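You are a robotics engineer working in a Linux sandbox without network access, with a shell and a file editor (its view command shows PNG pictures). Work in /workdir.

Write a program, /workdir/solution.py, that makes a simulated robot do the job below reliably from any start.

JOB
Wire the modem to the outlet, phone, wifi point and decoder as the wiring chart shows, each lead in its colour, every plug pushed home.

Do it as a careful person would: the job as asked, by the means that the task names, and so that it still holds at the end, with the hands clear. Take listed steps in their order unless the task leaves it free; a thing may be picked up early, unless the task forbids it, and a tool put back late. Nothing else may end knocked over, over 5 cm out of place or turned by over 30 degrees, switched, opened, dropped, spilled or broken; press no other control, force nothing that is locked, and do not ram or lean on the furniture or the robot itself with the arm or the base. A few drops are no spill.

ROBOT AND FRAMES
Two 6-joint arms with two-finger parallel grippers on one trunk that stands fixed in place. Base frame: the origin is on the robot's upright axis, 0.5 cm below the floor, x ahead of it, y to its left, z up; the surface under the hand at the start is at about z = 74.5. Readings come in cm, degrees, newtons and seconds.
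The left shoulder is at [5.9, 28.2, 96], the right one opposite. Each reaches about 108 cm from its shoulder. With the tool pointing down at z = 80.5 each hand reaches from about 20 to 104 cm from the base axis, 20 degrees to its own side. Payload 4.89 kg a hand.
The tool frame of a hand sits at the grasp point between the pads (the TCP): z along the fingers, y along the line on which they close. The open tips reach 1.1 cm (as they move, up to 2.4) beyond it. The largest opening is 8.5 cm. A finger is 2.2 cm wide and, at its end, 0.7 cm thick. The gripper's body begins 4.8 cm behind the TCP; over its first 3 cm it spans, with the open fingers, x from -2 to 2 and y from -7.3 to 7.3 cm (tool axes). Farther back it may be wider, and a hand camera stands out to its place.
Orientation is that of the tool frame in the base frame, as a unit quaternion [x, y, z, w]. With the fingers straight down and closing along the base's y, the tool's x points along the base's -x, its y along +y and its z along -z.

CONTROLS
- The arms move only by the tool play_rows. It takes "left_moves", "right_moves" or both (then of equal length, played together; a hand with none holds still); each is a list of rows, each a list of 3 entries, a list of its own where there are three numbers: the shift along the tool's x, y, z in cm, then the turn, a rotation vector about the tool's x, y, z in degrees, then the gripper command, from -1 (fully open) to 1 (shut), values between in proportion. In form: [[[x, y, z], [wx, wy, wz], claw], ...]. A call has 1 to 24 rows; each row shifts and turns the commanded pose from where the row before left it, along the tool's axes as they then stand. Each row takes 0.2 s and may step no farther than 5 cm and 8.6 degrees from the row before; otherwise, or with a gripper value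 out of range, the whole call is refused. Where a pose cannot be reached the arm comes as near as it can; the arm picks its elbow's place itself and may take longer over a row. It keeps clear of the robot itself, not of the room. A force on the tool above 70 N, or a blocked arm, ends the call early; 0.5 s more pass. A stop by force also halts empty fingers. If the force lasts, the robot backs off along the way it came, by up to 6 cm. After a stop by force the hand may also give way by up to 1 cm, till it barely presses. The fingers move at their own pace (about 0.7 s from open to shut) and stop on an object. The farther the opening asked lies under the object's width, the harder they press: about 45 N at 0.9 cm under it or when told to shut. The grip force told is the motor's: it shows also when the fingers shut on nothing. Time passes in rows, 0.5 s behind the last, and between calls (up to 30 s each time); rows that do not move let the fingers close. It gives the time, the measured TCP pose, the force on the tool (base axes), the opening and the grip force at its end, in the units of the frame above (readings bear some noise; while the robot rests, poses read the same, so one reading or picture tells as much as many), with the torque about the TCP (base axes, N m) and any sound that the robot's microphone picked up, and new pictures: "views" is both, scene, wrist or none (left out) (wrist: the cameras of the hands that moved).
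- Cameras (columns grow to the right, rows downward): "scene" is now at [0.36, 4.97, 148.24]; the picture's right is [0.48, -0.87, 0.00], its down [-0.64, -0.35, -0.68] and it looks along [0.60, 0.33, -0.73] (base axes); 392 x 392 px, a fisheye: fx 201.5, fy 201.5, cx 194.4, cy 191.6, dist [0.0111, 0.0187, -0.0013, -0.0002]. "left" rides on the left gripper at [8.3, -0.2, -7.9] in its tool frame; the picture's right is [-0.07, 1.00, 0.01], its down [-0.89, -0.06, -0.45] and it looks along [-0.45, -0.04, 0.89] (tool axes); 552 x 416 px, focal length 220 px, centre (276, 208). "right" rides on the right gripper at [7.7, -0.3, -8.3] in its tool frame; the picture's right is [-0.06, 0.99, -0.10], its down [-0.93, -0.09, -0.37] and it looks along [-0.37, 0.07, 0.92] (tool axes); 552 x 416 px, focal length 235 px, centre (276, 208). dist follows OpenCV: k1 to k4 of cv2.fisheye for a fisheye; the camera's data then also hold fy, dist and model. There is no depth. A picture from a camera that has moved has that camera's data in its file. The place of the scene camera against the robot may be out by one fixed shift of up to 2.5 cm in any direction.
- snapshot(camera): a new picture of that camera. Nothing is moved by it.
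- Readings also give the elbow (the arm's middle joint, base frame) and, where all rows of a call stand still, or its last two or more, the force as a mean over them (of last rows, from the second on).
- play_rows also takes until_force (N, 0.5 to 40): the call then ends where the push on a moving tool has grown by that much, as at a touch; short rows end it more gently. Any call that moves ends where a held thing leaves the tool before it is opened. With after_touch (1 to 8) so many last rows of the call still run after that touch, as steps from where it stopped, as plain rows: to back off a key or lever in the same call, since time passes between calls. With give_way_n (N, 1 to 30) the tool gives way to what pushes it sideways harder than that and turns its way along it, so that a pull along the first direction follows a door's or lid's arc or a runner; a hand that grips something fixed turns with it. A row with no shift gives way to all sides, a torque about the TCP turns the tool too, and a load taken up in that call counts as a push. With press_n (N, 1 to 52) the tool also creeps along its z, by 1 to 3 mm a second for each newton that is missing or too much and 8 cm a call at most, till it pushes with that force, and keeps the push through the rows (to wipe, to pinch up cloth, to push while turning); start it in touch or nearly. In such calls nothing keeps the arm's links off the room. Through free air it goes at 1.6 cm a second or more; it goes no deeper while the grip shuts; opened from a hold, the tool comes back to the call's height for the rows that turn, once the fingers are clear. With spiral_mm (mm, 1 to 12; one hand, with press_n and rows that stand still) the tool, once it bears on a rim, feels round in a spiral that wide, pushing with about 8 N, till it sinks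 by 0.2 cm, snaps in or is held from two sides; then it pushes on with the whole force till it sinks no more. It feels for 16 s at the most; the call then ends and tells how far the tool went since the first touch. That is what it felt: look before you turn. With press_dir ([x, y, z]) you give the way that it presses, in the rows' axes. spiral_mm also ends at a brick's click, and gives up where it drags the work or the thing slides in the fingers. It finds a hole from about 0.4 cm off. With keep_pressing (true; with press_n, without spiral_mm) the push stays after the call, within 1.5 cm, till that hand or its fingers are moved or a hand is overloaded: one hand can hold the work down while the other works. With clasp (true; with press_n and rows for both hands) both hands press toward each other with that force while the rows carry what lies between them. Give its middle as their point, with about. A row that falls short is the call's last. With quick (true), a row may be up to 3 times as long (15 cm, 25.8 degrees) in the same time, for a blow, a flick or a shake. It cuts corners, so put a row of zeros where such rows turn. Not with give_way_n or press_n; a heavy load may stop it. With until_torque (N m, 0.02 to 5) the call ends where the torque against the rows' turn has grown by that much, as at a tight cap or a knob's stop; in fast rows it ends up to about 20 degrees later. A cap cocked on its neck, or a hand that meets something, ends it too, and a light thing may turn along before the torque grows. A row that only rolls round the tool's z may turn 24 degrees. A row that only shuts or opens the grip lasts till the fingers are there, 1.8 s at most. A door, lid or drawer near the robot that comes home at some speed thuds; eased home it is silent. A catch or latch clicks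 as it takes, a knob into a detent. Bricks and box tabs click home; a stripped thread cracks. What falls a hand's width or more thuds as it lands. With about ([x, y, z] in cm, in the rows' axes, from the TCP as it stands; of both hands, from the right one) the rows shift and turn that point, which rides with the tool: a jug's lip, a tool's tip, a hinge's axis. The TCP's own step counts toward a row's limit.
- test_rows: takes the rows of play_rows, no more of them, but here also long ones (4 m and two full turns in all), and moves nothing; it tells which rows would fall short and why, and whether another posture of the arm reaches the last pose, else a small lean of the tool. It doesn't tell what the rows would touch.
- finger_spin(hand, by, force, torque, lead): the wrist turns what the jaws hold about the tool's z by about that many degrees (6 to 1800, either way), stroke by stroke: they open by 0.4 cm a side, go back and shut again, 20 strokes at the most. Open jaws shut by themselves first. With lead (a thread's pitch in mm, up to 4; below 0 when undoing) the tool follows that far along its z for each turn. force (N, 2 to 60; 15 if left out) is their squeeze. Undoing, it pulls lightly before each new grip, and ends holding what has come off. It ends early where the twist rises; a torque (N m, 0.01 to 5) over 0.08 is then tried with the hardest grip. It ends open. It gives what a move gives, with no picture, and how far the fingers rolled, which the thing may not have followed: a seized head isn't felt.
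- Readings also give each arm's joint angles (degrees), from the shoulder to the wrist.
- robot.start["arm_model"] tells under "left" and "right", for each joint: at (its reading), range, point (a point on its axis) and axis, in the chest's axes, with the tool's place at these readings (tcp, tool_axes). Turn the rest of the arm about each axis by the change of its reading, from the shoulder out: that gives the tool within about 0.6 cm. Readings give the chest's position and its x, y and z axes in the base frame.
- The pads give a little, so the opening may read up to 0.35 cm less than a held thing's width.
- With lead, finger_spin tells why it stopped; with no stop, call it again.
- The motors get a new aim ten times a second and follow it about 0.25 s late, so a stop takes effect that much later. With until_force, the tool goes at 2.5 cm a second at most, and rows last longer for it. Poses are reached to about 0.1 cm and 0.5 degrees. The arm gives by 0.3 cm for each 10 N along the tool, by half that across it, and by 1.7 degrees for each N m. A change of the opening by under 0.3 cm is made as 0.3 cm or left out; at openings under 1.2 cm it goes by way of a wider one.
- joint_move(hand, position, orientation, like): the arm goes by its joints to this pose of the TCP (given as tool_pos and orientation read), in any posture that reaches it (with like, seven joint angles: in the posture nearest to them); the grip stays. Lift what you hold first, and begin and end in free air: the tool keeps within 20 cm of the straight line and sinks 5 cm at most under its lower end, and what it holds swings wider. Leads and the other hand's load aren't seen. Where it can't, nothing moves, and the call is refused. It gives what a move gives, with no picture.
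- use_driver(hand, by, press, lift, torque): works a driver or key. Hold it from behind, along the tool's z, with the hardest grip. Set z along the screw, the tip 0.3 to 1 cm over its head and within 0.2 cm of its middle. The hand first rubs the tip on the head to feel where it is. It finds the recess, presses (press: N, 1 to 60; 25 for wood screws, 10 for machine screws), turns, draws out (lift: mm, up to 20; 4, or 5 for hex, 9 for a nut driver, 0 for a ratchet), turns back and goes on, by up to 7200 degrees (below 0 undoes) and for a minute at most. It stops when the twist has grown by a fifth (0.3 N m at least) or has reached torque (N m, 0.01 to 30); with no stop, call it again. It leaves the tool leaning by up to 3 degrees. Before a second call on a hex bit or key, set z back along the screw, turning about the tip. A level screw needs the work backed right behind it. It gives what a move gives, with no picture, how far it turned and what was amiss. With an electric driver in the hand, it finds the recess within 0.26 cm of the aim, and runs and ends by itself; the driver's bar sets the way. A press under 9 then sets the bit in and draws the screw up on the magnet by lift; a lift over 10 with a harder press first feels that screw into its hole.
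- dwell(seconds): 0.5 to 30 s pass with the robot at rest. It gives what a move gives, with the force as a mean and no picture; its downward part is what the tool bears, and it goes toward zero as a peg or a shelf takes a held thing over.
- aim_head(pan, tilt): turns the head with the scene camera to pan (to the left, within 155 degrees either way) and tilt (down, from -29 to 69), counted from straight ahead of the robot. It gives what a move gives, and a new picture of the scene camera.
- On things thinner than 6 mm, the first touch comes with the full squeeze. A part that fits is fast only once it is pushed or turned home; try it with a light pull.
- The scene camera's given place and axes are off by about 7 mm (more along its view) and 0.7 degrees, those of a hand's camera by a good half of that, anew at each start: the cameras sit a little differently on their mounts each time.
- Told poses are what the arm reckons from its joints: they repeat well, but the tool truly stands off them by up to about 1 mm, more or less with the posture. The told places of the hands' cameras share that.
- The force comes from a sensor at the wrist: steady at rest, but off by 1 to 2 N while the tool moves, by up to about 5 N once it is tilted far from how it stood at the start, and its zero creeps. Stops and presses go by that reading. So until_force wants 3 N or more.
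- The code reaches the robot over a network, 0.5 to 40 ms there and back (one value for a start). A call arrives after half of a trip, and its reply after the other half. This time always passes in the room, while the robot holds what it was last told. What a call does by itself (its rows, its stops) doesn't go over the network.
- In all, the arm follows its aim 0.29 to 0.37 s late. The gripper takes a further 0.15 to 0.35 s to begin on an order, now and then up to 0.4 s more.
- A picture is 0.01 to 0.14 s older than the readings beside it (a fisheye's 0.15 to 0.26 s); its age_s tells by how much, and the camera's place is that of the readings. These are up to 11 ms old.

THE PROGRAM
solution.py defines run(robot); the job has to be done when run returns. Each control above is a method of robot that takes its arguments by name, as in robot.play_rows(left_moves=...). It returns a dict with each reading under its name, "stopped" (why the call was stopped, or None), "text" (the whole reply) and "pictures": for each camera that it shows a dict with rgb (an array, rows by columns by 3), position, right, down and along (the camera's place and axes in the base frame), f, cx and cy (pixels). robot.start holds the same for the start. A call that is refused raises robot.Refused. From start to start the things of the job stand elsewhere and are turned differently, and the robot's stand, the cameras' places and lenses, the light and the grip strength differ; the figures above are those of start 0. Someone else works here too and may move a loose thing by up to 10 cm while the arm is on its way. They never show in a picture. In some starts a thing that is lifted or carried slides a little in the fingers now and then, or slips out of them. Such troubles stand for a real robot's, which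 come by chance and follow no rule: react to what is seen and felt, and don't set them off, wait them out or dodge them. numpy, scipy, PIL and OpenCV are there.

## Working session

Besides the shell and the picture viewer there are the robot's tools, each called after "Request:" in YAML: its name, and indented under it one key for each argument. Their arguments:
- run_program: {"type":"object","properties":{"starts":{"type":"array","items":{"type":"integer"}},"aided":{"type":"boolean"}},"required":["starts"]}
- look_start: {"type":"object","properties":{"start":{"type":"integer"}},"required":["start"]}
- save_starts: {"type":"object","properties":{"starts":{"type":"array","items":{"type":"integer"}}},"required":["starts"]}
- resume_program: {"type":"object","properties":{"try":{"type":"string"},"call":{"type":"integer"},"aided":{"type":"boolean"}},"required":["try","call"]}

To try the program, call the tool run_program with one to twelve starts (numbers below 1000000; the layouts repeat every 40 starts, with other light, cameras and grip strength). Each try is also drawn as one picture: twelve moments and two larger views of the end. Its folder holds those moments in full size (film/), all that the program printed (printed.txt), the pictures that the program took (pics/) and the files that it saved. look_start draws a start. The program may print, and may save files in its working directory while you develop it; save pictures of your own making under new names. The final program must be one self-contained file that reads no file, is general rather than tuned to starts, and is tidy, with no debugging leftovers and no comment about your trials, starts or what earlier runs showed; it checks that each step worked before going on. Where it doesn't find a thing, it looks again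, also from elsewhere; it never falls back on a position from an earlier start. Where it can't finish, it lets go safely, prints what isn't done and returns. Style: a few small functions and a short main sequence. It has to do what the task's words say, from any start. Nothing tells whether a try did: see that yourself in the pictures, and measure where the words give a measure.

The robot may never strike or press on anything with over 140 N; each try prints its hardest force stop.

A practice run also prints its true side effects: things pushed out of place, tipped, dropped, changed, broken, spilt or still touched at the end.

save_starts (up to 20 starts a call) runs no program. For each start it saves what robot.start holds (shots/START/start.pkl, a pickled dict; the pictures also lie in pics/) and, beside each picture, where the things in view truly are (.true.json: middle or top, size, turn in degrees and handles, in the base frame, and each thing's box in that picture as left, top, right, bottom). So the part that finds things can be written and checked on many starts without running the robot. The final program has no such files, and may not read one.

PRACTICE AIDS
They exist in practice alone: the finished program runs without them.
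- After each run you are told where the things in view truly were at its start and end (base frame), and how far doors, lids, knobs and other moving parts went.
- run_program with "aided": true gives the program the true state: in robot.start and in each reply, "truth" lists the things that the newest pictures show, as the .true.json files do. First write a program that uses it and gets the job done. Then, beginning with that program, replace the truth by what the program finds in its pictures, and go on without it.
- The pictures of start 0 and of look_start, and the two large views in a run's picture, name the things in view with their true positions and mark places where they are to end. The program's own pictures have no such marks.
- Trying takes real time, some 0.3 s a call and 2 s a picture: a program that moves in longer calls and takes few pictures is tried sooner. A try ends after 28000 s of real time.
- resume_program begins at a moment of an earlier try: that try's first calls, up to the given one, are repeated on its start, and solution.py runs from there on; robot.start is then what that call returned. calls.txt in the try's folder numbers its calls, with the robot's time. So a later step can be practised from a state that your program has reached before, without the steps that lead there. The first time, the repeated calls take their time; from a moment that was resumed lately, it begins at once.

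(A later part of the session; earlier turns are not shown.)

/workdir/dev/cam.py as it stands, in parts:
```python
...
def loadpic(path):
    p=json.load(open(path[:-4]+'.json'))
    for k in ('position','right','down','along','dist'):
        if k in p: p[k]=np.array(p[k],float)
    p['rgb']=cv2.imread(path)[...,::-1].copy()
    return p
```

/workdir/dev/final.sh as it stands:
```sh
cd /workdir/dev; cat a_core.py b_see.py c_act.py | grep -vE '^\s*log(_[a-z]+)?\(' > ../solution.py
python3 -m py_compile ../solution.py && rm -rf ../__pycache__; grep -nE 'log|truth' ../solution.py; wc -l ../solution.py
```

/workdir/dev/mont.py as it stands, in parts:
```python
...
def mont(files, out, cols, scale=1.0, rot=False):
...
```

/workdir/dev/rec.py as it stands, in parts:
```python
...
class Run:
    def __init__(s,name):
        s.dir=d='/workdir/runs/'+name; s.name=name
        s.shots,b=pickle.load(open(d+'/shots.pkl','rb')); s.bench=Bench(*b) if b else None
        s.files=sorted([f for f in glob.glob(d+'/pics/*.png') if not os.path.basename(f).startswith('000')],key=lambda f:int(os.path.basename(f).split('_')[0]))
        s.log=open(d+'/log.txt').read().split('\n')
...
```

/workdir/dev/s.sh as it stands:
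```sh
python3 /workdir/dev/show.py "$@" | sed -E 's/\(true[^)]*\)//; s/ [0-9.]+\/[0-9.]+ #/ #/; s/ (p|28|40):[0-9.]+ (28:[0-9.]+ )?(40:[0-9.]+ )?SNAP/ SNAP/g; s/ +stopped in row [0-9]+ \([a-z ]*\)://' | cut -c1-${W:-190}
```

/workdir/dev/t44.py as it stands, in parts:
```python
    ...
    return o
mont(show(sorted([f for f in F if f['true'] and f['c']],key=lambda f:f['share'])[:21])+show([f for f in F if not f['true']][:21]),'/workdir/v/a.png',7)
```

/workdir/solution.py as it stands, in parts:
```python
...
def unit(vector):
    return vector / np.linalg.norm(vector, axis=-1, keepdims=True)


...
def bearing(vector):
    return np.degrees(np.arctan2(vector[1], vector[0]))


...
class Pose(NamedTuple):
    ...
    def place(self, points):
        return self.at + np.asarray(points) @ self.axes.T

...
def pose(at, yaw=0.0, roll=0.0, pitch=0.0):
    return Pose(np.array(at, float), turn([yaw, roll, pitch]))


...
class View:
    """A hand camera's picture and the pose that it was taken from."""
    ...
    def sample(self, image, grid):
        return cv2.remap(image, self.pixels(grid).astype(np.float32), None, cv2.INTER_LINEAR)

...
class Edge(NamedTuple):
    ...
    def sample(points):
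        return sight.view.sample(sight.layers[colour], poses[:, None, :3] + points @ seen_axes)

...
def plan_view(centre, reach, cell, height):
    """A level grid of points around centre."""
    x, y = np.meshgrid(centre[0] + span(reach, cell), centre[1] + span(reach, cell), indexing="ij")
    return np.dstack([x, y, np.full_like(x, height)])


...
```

```bash
cd /workdir; grep -l "blocked (\|SHORT" runs/032_*/log.txt; grep -ho "thud\|crack" runs/03*/log.txt runs/02[56]*/log.txt | sort | uniq -c; W=170 sh dev/s.sh 032_start145; W=150 sh dev/s.sh 032_start135; cp dev/{a_core,b_see,c_act}.py dev/old/; sh dev/final.sh; awk 'length>120{print FILENAME": "FNR": "length}' solution.py
```

```text
runs/032_start140/log.txt
runs/032_start143/log.txt
0 s1 aside l cord #0 op0.43
1 s6 DSL r 1.07@-5.0,-16.7,0.7/38 body #1 op1.48 HELD 0.6,0.0,-2.2/0,0,-15 true 0.6,0.1,-2.1/0,0,-21 SNAP
2 s1 outlet r 1.01@-2.4,-22.0,0.7/-15 body #2 op1.48 shift -11.2,4.9,2.7/79,0,15
3 s1 outlet l 1.19@-10.8,6.3,1.7/82,-11,-2 cov0.08 body-slide #3 op1.48 !slid -1.0 0.6,0.0,-2.2/0,0,-17 0.2,0.0,-2.2/-1,0,-23 HELD 0.6,0.0,-2.2/0,0,-17 true 0.1,0.0,-2.2/
4 s2 aside l cord #4 op0.36 !carry stopped -20.1,-4.5,24.1/-157,-1,29 F[ 2  6 -3] op0.4 the force on the too
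5 s1 aside l cord #5 op0.4 !carry stopped -22.9,-4.3,22.3/-150,0,5 F[ 2  5 -3] op0.4 the force on the tool 
6 s1 aside l cord #6 op0.43 !carry stopped -28.6,-2.5,22.4/-89,0,5 F[ 3  5 -3] op0.4 the force on the tool c
7 s1 phone l 1.11@-11.8,-0.0,0.7/-92 body #7 op1.48 SNAP
8 s4 PHONE l 1.18@-26.5,4.6,0.7/-113 cord #8 op0.36 shift -28.1,-0.3,2.6/-133,0,5
9 s1 PHONE l 1.17@-29.3,-2.1,0.7/-118 body #9 op1.48 SNAP
10 s2 wifi point l 1.11@-11.6,19.3,1.3/52,6,1 cord #10 op0.36 shift -21.3,19.4,2.6/91,0,5
11 s1 wifi point r 1.15@-9.9,19.0,1.3/56,-15,-9 cov0.08 cord #11 op0.36 shift -14.8,2.0,2.6/-60,0,5
12 s3 wifi point r 1.19@-6.6,0.4,1.0/-25,1,-11 body #12 !blocked -7.6,0.9,3.9/-25,0,15 F[-1  0  3] op2.0 the force on the tool changed 
13 s3 wifi point r 1.17@-6.6,0.7,1.0/-31,14,-9 cov0.08 cord #13 op0.43 shift -34.0,5.8,2.6/31,0,5
14 s1 LAN 1 l 1.30@-19.0,17.0,1.1/42,-26,7 body #14 op1.48 SQUARE rol1.15 reg1.4 rol0.79 reg2.0 rol1.15 reg2.0 rol0.79 reg2.0 shift -26.1,20.5,2.7/79,0,-2
15 s3 wifi point r 0.81@-2.6,3.4,0.7/3 cov1.14 cord #15 op0.4 shift -31.1,1.4,2.6/11,0,5
16 s1 LAN 1 l 1.19@-24.9,20.1,1.0/106,17,-10 body #16 op1.48 SNAP
17 s4 wifi point r 1.23@-3.6,-5.4,0.7/-21 cord #17 op0.36 shift -14.7,-29.5,2.6/-104,0,5
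18 s2 wifi point r 1.22@-15.0,-27.6,0.7/-75 body #18 op1.48 SNAP
19 s8 decoder l 0.94@-47.5,4.4,0.7/-146 cord #19 op0.4 shift -34.0,23.6,2.6/-118,0,5
20 s1 LAN 2 l 1.03@-40.5,12.2,0.7/-149 body #20 op1.48 shift -34.4,4.6,2.7/-112,0,15
21 s1 decoder r 1.14@-45.2,13.2,0.7/-159 body #21 op1.48 SNAP
22 s1 LAN 2 l 1.29@-36.5,-2.4,0.7/-171 body #22 op1.48 shift -29.9,-11.0,2.7/-123,0,15
23 s1 LAN 2 r 1.31@-32.0,-13.1,0.7/-135 body #23 op1.48 HELD 0.6,-0.0,-2.2/0,0,-15 true 0.6,-0.0,-2.2/180,0,15 SNAP
0 s1 aside l cord #0 op0.4
1 s4 DSL r 1.01@-3.4,-5.0,0.7/99 cord #1 op0.43 shift -10.3,5.8,2.6/106,0,5
2 s2 DSL l 1.21@-12.6,12.1,0.7/114 body #2 op1.44 SNAP
3 s1 outlet r 1.18@-21.2,8.0,0.7/134 body #3 op1.44 shift -19.5,16.9,2.7/113,0,15
4 s1 outlet l 1.20@-19.8,17.9,0.7/96 body #4 op1.44 SNAP
5 s3 phone l 1.05@-25.7,22.5,0.7/18 cov0.12 cord #5 op0.43 shift -28.9,16.4,2.6/-13,0,5
6 s1 phone l 1.19@-22.1,17.1,0.7/7 body #6 !blocked -23.1,16.9,3.9/7,0,15 F[ 1 -1  2] op2.1 the force on the tool changed b
7 s1 phone l 1.14@-22.1,17.1,0.7/8 body #7 !blocked -23.2,17.0,4.0/8,0,15 F[0 0 1] op2.1 the force on the tool changed by a
8 s1 phone l 1.16@-22.1,17.1,0.7/8 body-slide #8 op1.44 !slid -0.1 0.6,-0.0,-2.1/0,0,-15 0.4,-0.0,-2.1/0,0,-15 SNAP
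9 s1 PHONE l 0.97@-3.7,19.8,2.9/-16,-6,-3 cov0.59 cord #9 op0.43 shift -27.3,1.8,2.6/-130,0,5 !carry stopped -8.0,21.2,5.4/-13,0,5 F[ 3  0 -3] op0.4 t
10 s1 PHONE l 1.01@-3.5,19.6,4.6/-18,5,5 cov0.08 cord #10 op0.36 shift -31.4,24.9,2.6/-10,0,5
11 s1 PHONE l 1.20@-16.6,19.7,1.0/-37,9,-1 cov0.12 body-slide #11 op1.48 !slid 0.8 0.6,0.0,-2.1/0,0,-16 0.8,-0.0,-2.1/1,0,-19 HELD 0.6,0.0,-2.1/0,0,-1
12 s2 wifi point r 1.23@-24.5,-4.0,0.7/97 cord #12 op0.65 shift -29.8,-8.9,2.6/128,0,5
13 s1 wifi point r 1.26@-22.8,-0.7,0.7/102 body #13 op1.44 SNAP
14 s1 LAN 1 r 1.24@-28.1,-13.1,0.7/93 body #14 op1.44 HELD 0.6,-0.0,-2.3/0,0,-15 true 0.8,-0.0,-2.3/1,0,-10 SNAP
15 s1 LAN 2 r 1.28@-31.0,7.2,0.7/-80 body-slide #15 op1.44 !slid -1.3 0.5,-0.0,-2.2/0,0,-15 -0.8,0.1,-1.7/0,0,-15 shift -27.8,1.1,2.7/-75,0,15
16 s1 LAN 2 r 1.31@-25.4,3.4,0.7/-84 body #16 op1.44 SNAP
17 s1 decoder r 1.31@-30.7,-14.5,0.7/-107 body #17 op1.44 SNAP
1171 ../solution.py
```

```bash
cd /workdir; grep -h -B3 -A1 "blocked (\|SHORT" runs/032_start14[03]/log.txt | cut -c1-230
```

```text
  shift to -12.56,7.30,2.59/72,0,5
  carry stopped -11.55,11.74,6.88/-133,-0,5 F[ 3  4 -2] op0.28  stopped in row 9 (left hand): the force on the tool changed by as much as was asked; the c
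  carry stopped -11.51,11.96,8.04/-133,-1,5 F[ 5  6 -4] op0.28  stopped in row 1 (left hand): the force on the tool changed by as much as was asked; the c
  SHORT -11.49,12.16,14.00/-132,-1,5 -11.64,11.66,14.32/-134,-0,5 F[ 0  0 -1] op2.4  
  survey left [-14.03  11.97  29.27] blue:1.11@-16.64,2.35,0.69/93,0,-0(ok) blue:1.09@-18.52,3.21,0.69/87,0,-0(ok) grey:0.47@-11.85,23.36,0.69/-149,0,-0(FALSE) green:0.40@-9.21,19.02,0.69/-138,0,-0(FALSE) green:0.37@-8.93,12.90,0.
--
calibrate left 28 0.07 0.39 [ 0.52 -0.05 -1.18  1.31  0.25  0.67 -0.13 -0.06 -0.24  0.04  0.05]
outlet 0.89 0.98 [-0.06 35.57  3.44] 3.46
phone 0.83 0.89 [ 0.06 21.47  3.44] 3.46
  SHORT -8.31,4.43,13.34/-27,4,51 -9.19,3.53,13.73/-25,4,50 F[1 0 0] op8.52  
  SHORT -4.92,-0.57,17.29/6,4,21 -6.41,0.53,16.26/-4,4,31 F[0 1 0] op8.52  
calibrate right 28 0.08 0.36 [ 0.57 -0.08 -1.16  1.53  0.13 -0.15 -0.69  0.03 -0.25 -0.09  0.08]
```

Request:
run_program:
  starts: [146,147,148,149,150,151,152,153,154,155,156,157]

```text
start 146: the program ran to its end; ended at 733 s after 317 calls; force stops 0; side effects: none; picture: runs/033_start146/film.png
truly, at the start (base frame, cm): grey lead middle [77.5, -29.9, 75.0]; grey plug middle [72.9, -16.0, 75.4], turned 19.0 degrees; grey plug middle [77.3, -15.3, 75.4], turned 14.0 degrees; green lead middle [48.9, 15.1, 75.0]; green plug middle [53.3, 0.2, 75.4], turned -145.0 degrees; green plug middle [61.7, 6.9, 75.4], turned -140.0 degrees; blue lead middle [55.3, -27.3, 75.0]; blue plug middle [63.4, -13.7, 75.4], turned -39.0 degrees; blue plug middle [69.0, -22.2, 75.4], turned -46.0 degrees; yellow lead middle [72.5, 20.5, 75.0]; yellow plug middle [63.7, 9.2, 75.4], turned 158.0 degrees; yellow plug middle [69.5, 5.3, 75.4], turned 161.0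 degrees
truly, at the end (base frame, cm): grey lead middle [67.1, 16.3, 76.5]; grey plug middle [78.2, 31.6, 78.1], turned -84.0 degrees; grey plug middle [80.5, 2.3, 78.1], turned -86.0 degrees; green lead middle [66.4, 7.3, 76.3]; green plug middle [80.7, -1.8, 78.1], turned -86.0 degrees; green plug middle [79.3, 17.6, 78.1], turned -86.0 degrees; blue lead middle [71.2, -23.7, 76.3]; blue plug middle [83.6, -40.1, 78.1], turned -86.0 degrees; yellow lead middle [69.0, -18.4, 76.4]; yellow plug middle [82.5, -25.2, 78.2], turned -86.0 degrees
All eight plugs are home.

start 147: the program ran to its end; ended at 830 s after 361 calls; force stops 0; side effects: none; picture: runs/033_start147/film.png
truly, at the start (base frame, cm): grey lead middle [74.3, -31.8, 75.1]; grey plug middle [76.7, -16.0, 75.5], turned -14.0 degrees; grey plug middle [83.5, -21.6, 75.5], turned -17.0 degrees; green lead middle [64.8, 1.9, 75.2]; green plug middle [62.1, -12.8, 75.5], turned 175.0 degrees; green plug middle [66.1, -12.0, 75.5], turned 173.0 degrees; blue lead middle [53.5, -34.4, 75.1]; blue plug middle [60.9, -21.0, 75.7], turned -8.0 degrees; blue plug middle [62.6, -25.3, 75.5], turned -17.0 degrees; yellow lead middle [79.1, 3.6, 75.1]; yellow plug middle [75.3, -10.6, 75.5], turned 178.0 degrees; yellow plug middle [78.0, -10.5, 75.5], turned 159.0 degrees
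truly, at the end (base frame, cm): grey lead middle [75.0, 6.5, 76.6]; grey plug middle [89.3, 19.4, 78.2], turned -98.0 degrees; green lead middle [72.5, -1.8, 76.3]; green plug middle [87.3, 5.5, 78.2], turned -98.0 degrees; blue lead middle [70.5, -32.5, 76.5]; blue plug middle [83.8, -17.7, 78.2], turned -98.0 degrees; blue plug middle [78.5, -51.8, 78.2], turned -99.0 degrees; yellow lead middle [68.3, -26.8, 76.5]; yellow plug middle [80.9, -37.0, 78.2], turned -99.0 degrees; yellow plug middle [83.2, -21.6, 78.2], turned -99.0 degrees
All eight plugs are home.

start 148: the program ran to its end; ended at 996 s after 400 calls; force stops 0; side effects: none; picture: runs/033_start148/film.png
truly, at the start (base frame, cm): grey lead middle [64.5, -37.4, 75.1]; grey plug middle [66.7, -21.3, 75.2], turned 23.0 degrees; grey plug middle [67.1, -28.1, 75.0], turned 23.0 degrees; green lead middle [58.7, 3.6, 74.7]; green plug middle [52.6, -9.4, 75.0], turned 174.0 degrees; green plug middle [62.3, -11.8, 75.0], turned -172.0 degrees; blue lead middle [55.7, -28.6, 74.7]; blue plug middle [51.1, -15.3, 75.0], turned 7.0 degrees; blue plug middle [56.0, -13.5, 75.0], turned 3.0 degrees; yellow lead middle [77.1, 6.7, 74.7]; yellow plug middle [64.8, -1.6, 75.0], turned 134.0 degrees; yellow plug middle [70.6, -7.0, 75.0], turned 142.0 degrees
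truly, at the end (base frame, cm): grey lead middle [69.6, 4.1, 75.9]; grey plug middle [84.8, 14.8, 77.8], turned -103.0 degrees; green lead middle [65.9, -9.2, 76.4]; green plug middle [81.6, 1.1, 77.8], turned -101.0 degrees; blue lead middle [61.1, -35.8, 75.9]; blue plug middle [76.1, -21.6, 77.8], turned -103.0 degrees; blue plug middle [67.8, -55.1, 77.8], turned -104.0 degrees; yellow lead middle [61.4, -30.3, 76.4]; yellow plug middle [71.5, -40.6, 77.8], turned -104.0 degrees; yellow plug middle [75.1, -25.5, 77.8], turned -104.0 degrees
All eight plugs are home.

start 149: the program ran to its end; ended at 770 s after 343 calls; force stops 0; side effects: none; picture: runs/033_start149/film.png
truly, at the start (base frame, cm): grey lead middle [67.0, -20.9, 73.9]; grey plug middle [65.8, -6.2, 74.2], turned -12.0 degrees; grey plug middle [76.5, -8.1, 74.2], turned -27.0 degrees; green lead middle [66.7, 12.1, 74.0]; green plug middle [59.6, -0.6, 74.2], turned 160.0 degrees; green plug middle [63.7, -2.3, 74.2], turned 159.0 degrees; blue lead middle [47.0, -18.5, 73.9]; blue plug middle [52.9, -5.0, 74.2], turned -31.0 degrees; blue plug middle [57.8, -8.3, 74.2], turned -34.0 degrees; yellow lead middle [69.5, 14.4, 74.3]; yellow plug middle [73.5, -0.5, 74.3], turned -159.0 degrees; yellow plug middle [78.1, 3.6, 74.2], turned -167.0 degrees
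truly, at the end (base frame, cm): grey lead middle [71.2, 11.0, 75.2]; grey plug middle [86.5, 22.5, 77.0], turned -102.0 degrees; green lead middle [69.3, 2.2, 75.3]; green plug middle [83.4, 8.8, 77.0], turned -102.0 degrees; blue lead middle [65.8, -29.0, 75.4]; blue plug middle [70.5, -47.6, 77.0], turned -104.0 degrees; yellow lead middle [61.9, -22.5, 75.2]; yellow plug middle [73.9, -33.1, 77.1], turned -103.0 degrees; yellow plug middle [77.3, -18.0, 77.0], turned -103.0 degrees
All eight plugs are home.

start 150: the program ran to its end; ended at 807 s after 345 calls; force stops 0; side effects: none; picture: runs/033_start150/film.png
truly, at the start (base frame, cm): grey lead middle [63.8, -30.5, 75.3]; grey plug middle [65.2, -15.0, 75.6], turned -12.0 degrees; grey plug middle [72.2, -18.9, 75.6], turned -16.0 degrees; green lead middle [51.7, 9.1, 75.3]; green plug middle [44.5, -4.7, 75.6], turned 173.0 degrees; green plug middle [54.8, -5.3, 75.6], turned 172.0 degrees; blue lead middle [56.2, -23.2, 75.3]; blue plug middle [54.6, -9.9, 75.6], turned -18.0 degrees; blue plug middle [59.2, -7.9, 75.6], turned -4.0 degrees; yellow lead middle [69.7, 15.4, 75.3]; yellow plug middle [65.6, 1.1, 75.6], turned 161.0 degrees; yellow plug middle [69.2, 2.0, 75.6], turned 149.0 degrees
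truly, at the end (base frame, cm): grey lead middle [65.1, 8.2, 76.7]; grey plug middle [73.4, -7.6, 78.3], turned -98.0 degrees; grey plug middle [76.9, 21.8, 78.3], turned -97.0 degrees; green lead middle [60.7, 0.1, 76.5]; green plug middle [75.3, 7.9, 78.3], turned -97.0 degrees; blue lead middle [62.7, -31.5, 76.8]; blue plug middle [68.0, -49.6, 78.3], turned -98.0 degrees; yellow lead middle [58.6, -25.9, 77.0]; yellow plug middle [70.0, -34.7, 78.3], turned -97.0 degrees
All eight plugs are home.

start 151: the program ran to its end; ended at 723 s after 299 calls; force stops 0; side effects: none; picture: runs/033_start151/film.png
truly, at the start (base frame, cm): grey lead middle [79.4, -20.9, 74.9]; grey plug middle [68.5, -10.9, 75.3], turned 36.0 degrees; grey plug middle [75.1, -6.4, 75.3], turned 29.0 degrees; green lead middle [61.4, 3.3, 74.9]; green plug middle [57.1, -9.9, 75.3], turned 172.0 degrees; green plug middle [60.4, -11.8, 75.3], turned 175.0 degrees; blue lead middle [67.2, -27.5, 74.9]; blue plug middle [55.8, -16.3, 75.3], turned 37.0 degrees; blue plug middle [66.5, -12.8, 75.3], turned 32.0 degrees; yellow lead middle [77.9, 22.2, 74.9]; yellow plug middle [75.6, 8.8, 75.3], turned -171.0 degrees; yellow plug middle [81.0, 7.1, 75.3], turned -163.0 degrees
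truly, at the end (base frame, cm): grey lead middle [74.3, 9.5, 76.1]; grey plug middle [87.0, 24.0, 78.0], turned -90.0 degrees; green lead middle [73.2, -1.8, 76.2]; blue lead middle [74.4, -30.1, 76.1]; blue plug middle [85.0, -47.9, 78.0], turned -92.0 degrees; yellow lead middle [73.7, -19.7, 76.4]; yellow plug middle [85.5, -32.9, 78.0], turned -92.0 degrees
All eight plugs are home.

start 152: the program ran to its end; ended at 1114 s after 497 calls; force stops 0; side effects: none; picture: runs/033_start152/film.png
truly, at the start (base frame, cm): grey lead middle [73.5, -12.0, 74.8]; grey plug middle [72.6, 2.1, 75.2], turned -13.0 degrees; grey plug middle [79.2, 2.1, 75.2], turned -29.0 degrees; green lead middle [63.3, 25.3, 74.8]; green plug middle [55.7, 12.1, 75.2], turned 161.0 degrees; green plug middle [60.9, 11.3, 75.2], turned 153.0 degrees; blue lead middle [48.3, -9.7, 74.8]; blue plug middle [54.9, 5.6, 75.2], turned -33.0 degrees; blue plug middle [62.6, -5.7, 75.2], turned -47.0 degrees; yellow lead middle [70.5, 12.3, 74.8]; yellow plug middle [65.8, -1.5, 75.2], turned 143.0 degrees; yellow plug middle [69.6, -2.1, 75.2], turned 167.0 degrees
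truly, at the end (base frame, cm): grey lead middle [73.0, 21.3, 76.3]; grey plug middle [88.3, 33.3, 78.0], turned -102.0 degrees; grey plug middle [82.1, 4.7, 78.0], turned -103.0 degrees; green lead middle [70.0, 13.6, 76.0]; green plug middle [81.2, 0.6, 78.0], turned -102.0 degrees; green plug middle [85.4, 19.6, 78.0], turned -102.0 degrees; blue lead middle [65.7, -17.9, 76.0]; blue plug middle [80.3, -3.4, 78.0], turned -102.0 degrees; blue plug middle [72.9, -37.0, 78.0], turned -103.0 degrees; yellow lead middle [65.4, -12.3, 76.1]; yellow plug middle [79.4, -7.4, 78.0], turned -102.0 degrees; yellow plug middle [76.1, -22.4, 78.0], turned -102.0 degrees
All eight plugs are home.

start 153: the program ran to its end; ended at 983 s after 412 calls; force stops 0; side effects: none; picture: runs/033_start153/film.png
truly, at the start (base frame, cm): grey lead middle [75.5, -9.7, 74.1]; grey plug middle [81.2, 3.3, 74.5], turned -32.0 degrees; grey plug middle [82.9, 2.9, 74.4], turned -19.0 degrees; green lead middle [51.7, 20.7, 74.1]; green plug middle [59.7, 7.1, 74.4], turned -147.0 degrees; green plug middle [65.8, 16.1, 74.4], turned -126.0 degrees; blue lead middle [63.0, -14.2, 74.1]; blue plug middle [70.0, -0.8, 74.4], turned -40.0 degrees; blue plug middle [73.7, -4.6, 74.4], turned -32.0 degrees; yellow lead middle [81.9, 26.8, 74.1]; yellow plug middle [77.5, 12.8, 74.4], turned 162.0 degrees; yellow plug middle [82.2, 12.5, 74.4], turned 158.0 degrees
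truly, at the end (base frame, cm): grey lead middle [75.0, 21.9, 76.6]; grey plug middle [86.4, 9.4, 77.3], turned -87.0 degrees; grey plug middle [83.3, 38.5, 77.3], turned -82.0 degrees; green lead middle [72.4, 14.6, 75.1]; green plug middle [86.8, 5.3, 77.3], turned -84.0 degrees; green plug middle [84.8, 24.6, 77.3], turned -84.0 degrees; blue lead middle [77.8, -17.0, 75.5]; blue plug middle [90.7, -33.1, 77.3], turned -85.0 degrees; yellow lead middle [75.5, -11.8, 75.9]; yellow plug middle [89.2, -18.1, 77.3], turned 96.0 degrees
All eight plugs are home.

start 154: the program ran to its end; ended at 841 s after 365 calls; force stops 0; side effects: none; picture: runs/033_start154/film.png
truly, at the start (base frame, cm): grey lead middle [69.9, 0.5, 73.7]; grey plug middle [66.1, 15.6, 73.9], turned 14.0 degrees; grey plug middle [73.1, 14.0, 73.9], turned 2.0 degrees; green lead middle [57.3, 30.8, 73.7]; green plug middle [53.7, 16.7, 73.9], turned 175.0 degrees; green plug middle [58.1, 16.1, 73.9], turned 173.0 degrees; blue lead middle [69.9, -15.4, 73.6]; blue plug middle [60.4, -3.8, 73.9], turned 37.0 degrees; blue plug middle [63.3, -3.0, 74.0], turned 33.0 degrees; yellow lead middle [57.0, 41.4, 74.0]; yellow plug middle [65.6, 30.7, 73.9], turned -129.0 degrees; yellow plug middle [64.1, 29.3, 74.1], turned -157.0 degrees
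truly, at the end (base frame, cm): grey lead middle [60.9, 37.5, 74.8]; grey plug middle [70.3, 54.2, 76.6], turned -79.0 degrees; grey plug middle [75.7, 25.2, 76.6], turned -81.0 degrees; green lead middle [61.3, 28.4, 74.9]; green plug middle [76.5, 21.3, 76.6], turned -80.0 degrees; green plug middle [72.9, 40.5, 76.6], turned -79.0 degrees; blue lead middle [69.4, -1.8, 74.6]; blue plug middle [77.2, 17.4, 76.6], turned -79.0 degrees; blue plug middle [83.2, -16.5, 76.6], turned -80.0 degrees; yellow lead middle [70.9, 8.8, 75.2]; yellow plug middle [77.9, 13.5, 76.6], turned -79.0 degrees
All eight plugs are home.

start 155: the program ran to its end; ended at 750 s after 322 calls; force stops 0; side effects: none; picture: runs/033_start155/film.png
truly, at the start (base frame, cm): grey lead middle [76.8, -26.3, 75.2]; grey plug middle [69.0, -13.7, 75.5], turned 30.0 degrees; grey plug middle [73.6, -12.1, 75.5], turned 29.0 degrees; green lead middle [68.3, 8.7, 75.2]; green plug middle [56.2, -0.2, 75.5], turned 142.0 degrees; green plug middle [69.0, -7.9, 75.5], turned -179.0 degrees; blue lead middle [49.7, -24.4, 75.4]; blue plug middle [56.3, -14.7, 75.5], turned -65.0 degrees; blue plug middle [57.8, -11.3, 75.6], turned -55.0 degrees; yellow lead middle [76.6, 8.0, 75.3]; yellow plug middle [78.7, -6.6, 75.5], turned -163.0 degrees; yellow plug middle [83.3, -5.0, 75.5], turned -163.0 degrees
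truly, at the end (base frame, cm): grey lead middle [74.7, 9.4, 76.5]; grey plug middle [88.9, 21.9, 78.3], turned -97.0 degrees; green lead middle [72.1, 0.4, 76.5]; green plug middle [84.3, -11.2, 78.3], turned -98.0 degrees; blue lead middle [72.6, -31.4, 76.7]; blue plug middle [78.8, -49.3, 78.3], turned -99.0 degrees; blue plug middle [83.7, -15.2, 78.3], turned -98.0 degrees; yellow lead middle [68.2, -24.6, 76.5]; yellow plug middle [81.0, -34.5, 78.3], turned -98.0 degrees; yellow plug middle [83.1, -19.2, 78.3], turned -98.0 degrees
All eight plugs are home.

start 156: the program ran to its end; ended at 937 s after 376 calls; force stops 0; side effects: none; picture: runs/033_start156/film.png
truly, at the start (base frame, cm): grey lead middle [71.7, -22.5, 74.3]; grey plug middle [75.6, -6.3, 74.4], turned -24.0 degrees; grey plug middle [82.3, -14.1, 74.5], turned -20.0 degrees; green lead middle [63.4, 15.3, 74.1]; green plug middle [69.9, 1.2, 74.4], turned -140.0 degrees; green plug middle [78.7, 11.1, 74.4], turned -112.0 degrees; blue lead middle [73.9, -15.1, 74.1]; blue plug middle [64.6, -3.3, 74.4], turned 27.0 degrees; blue plug middle [67.1, -2.8, 74.4], turned 39.0 degrees; yellow lead middle [69.7, 30.8, 74.2]; yellow plug middle [69.4, 17.8, 74.4], turned -166.0 degrees; yellow plug middle [59.0, 20.7, 74.5], turned 107.0 degrees
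truly, at the end (base frame, cm): grey lead middle [70.1, 27.3, 76.0]; grey plug middle [81.1, 13.8, 77.3], turned -85.0 degrees; grey plug middle [78.1, 42.8, 77.3], turned -83.0 degrees; green lead middle [66.9, 18.0, 75.4]; green plug middle [81.6, 9.6, 77.3], turned -84.0 degrees; blue lead middle [72.5, -12.7, 75.5]; blue plug middle [82.0, 5.5, 77.3], turned -84.0 degrees; blue plug middle [85.4, -28.7, 77.3], turned -85.0 degrees; yellow lead middle [69.3, -8.3, 75.6]; yellow plug middle [84.0, -13.8, 77.3], turned -84.0 degrees
All eight plugs are home.

start 157: the program ran to its end; ended at 1686 s after 707 calls; force stops 0; side effects: none; picture: runs/033_start157/film.png
truly, at the start (base frame, cm): grey lead middle [72.7, -31.1, 74.0]; grey plug middle [71.0, -16.4, 74.3], turned -8.0 degrees; grey plug middle [75.3, -17.0, 74.2], turned -8.0 degrees; green lead middle [51.9, 7.1, 73.8]; green plug middle [59.9, -5.0, 74.2], turned -142.0 degrees; green plug middle [63.4, -2.3, 74.2], turned -140.0 degrees; blue lead middle [66.8, -38.3, 73.8]; blue plug middle [63.4, -22.7, 74.2], turned 2.0 degrees; blue plug middle [67.6, -25.5, 74.2], turned 12.0 degrees; yellow lead middle [75.6, 16.3, 73.8]; yellow plug middle [73.2, 1.0, 74.2], turned 170.0 degrees; yellow plug middle [79.4, 3.3, 74.2], turned 161.0 degrees
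truly, at the end (base frame, cm): grey lead middle [68.6, 11.2, 75.2]; grey plug middle [80.1, 28.5, 77.0], turned -88.0 degrees; grey plug middle [80.1, -0.7, 77.0], turned -88.0 degrees; green lead middle [66.5, 5.6, 75.0]; green plug middle [80.1, 14.5, 77.0], turned -89.0 degrees; blue lead middle [76.1, -25.9, 75.0]; blue plug middle [80.0, -43.4, 77.1], turned -90.0 degrees; yellow lead middle [69.9, -18.2, 76.4]; yellow plug middle [80.1, -28.4, 77.0], turned -90.0 degrees
All eight plugs are home.
```

```bash
cd /workdir/dev; cp ../solution.py final_033.py; cat > t46.py <<'E'
"""the last look at each of the eight sockets, one run per row"""
from rec import *
I=[]
for d in sorted(glob.glob('/workdir/runs/'+sys.argv[1]+'_*')):
    files=sorted(glob.glob(d+'/pics/*.png'),key=lambda f:int(os.path.basename(f).split('_')[0]))[-16:]
    for k in range(14,-1,-2):
        a,b=[View(loadpic(f),pose([0,0,0]),pose([0,0,0])) for f in files[k:k+2]]
        h=unit((b.camera.at-a.camera.at)*[1,1,0]); x=np.cross(h,Z); x*=np.sign(x[0])
        mouth=a.camera.at+8*h+6*x-21*Z
        g=pose(mouth,bearing(x)).place(plan_view([0.5,0],5.2,.085,0)[::-1,::-1])
        im=(255*(a.sample(a.rgb,g)[...,::-1]/255.)**.75).astype(np.uint8).copy()
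        if k==14: cv2.putText(im,d[-3:],(2,118),0,.45,(255,255,0))
        I.append(im)
mont(I,'/workdir/v/a.png',8)
E
python3 t46.py 033
```

```text
(no output)
```

View /workdir/v/a.png

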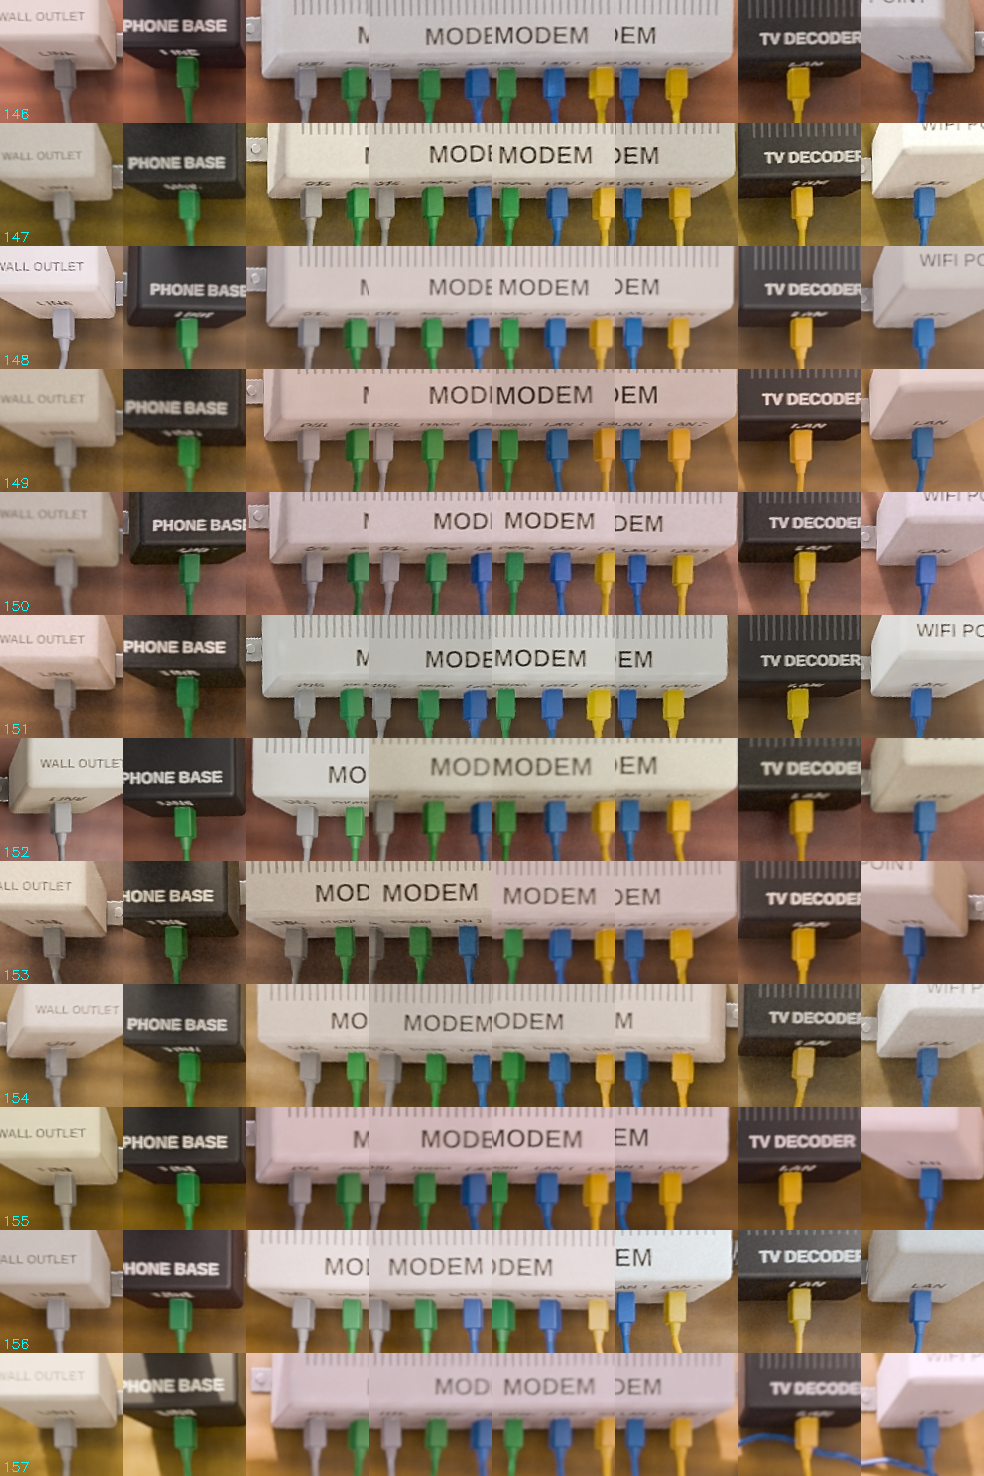

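View /workdir/runs/033_start157/film.png

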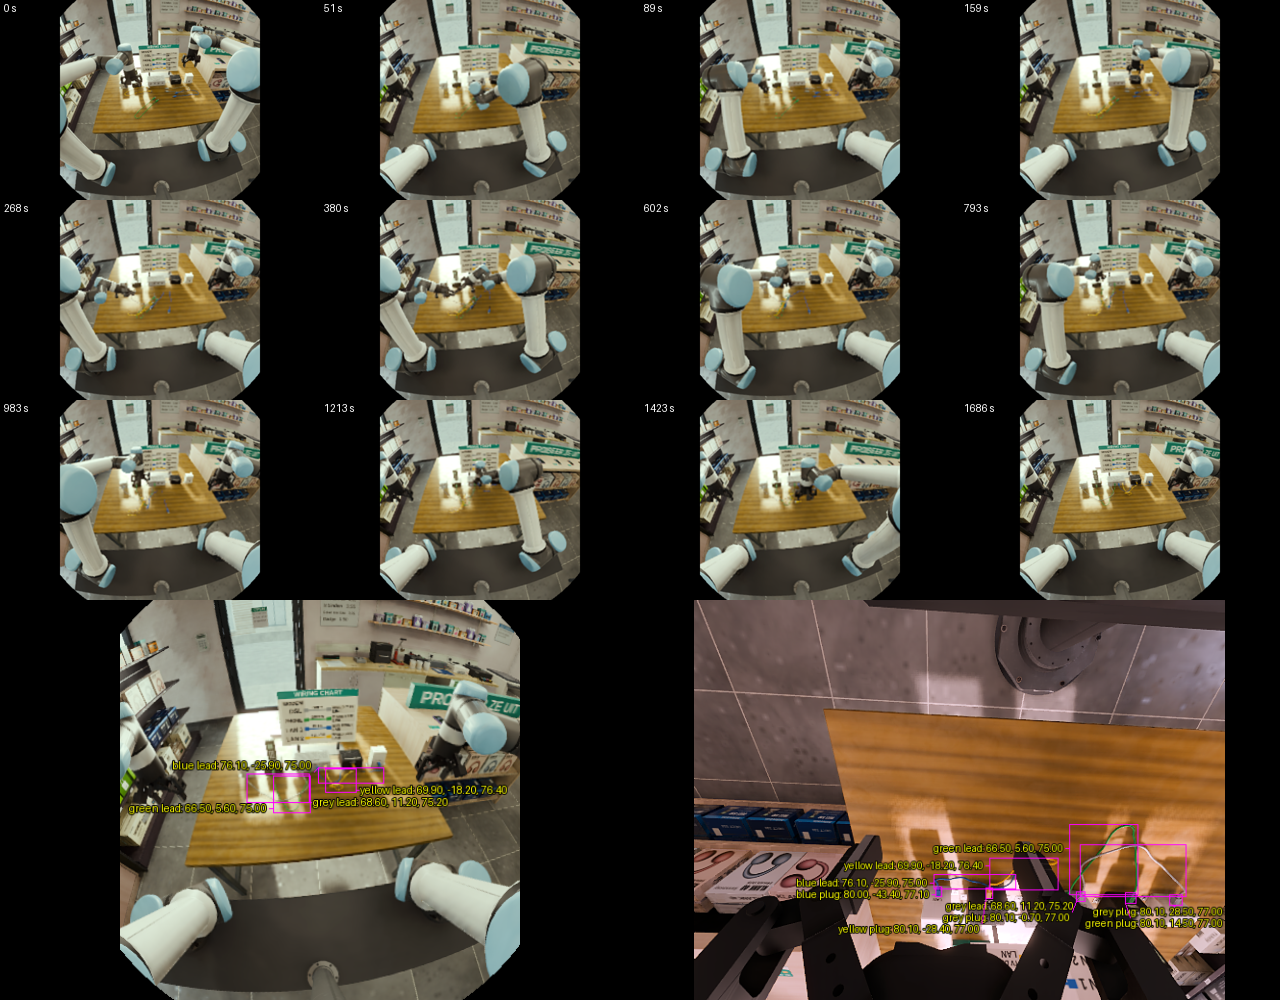

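```bash
cd /workdir; cmp solution.py runs/033_start157/solution.py && echo same
```

```text
same
```

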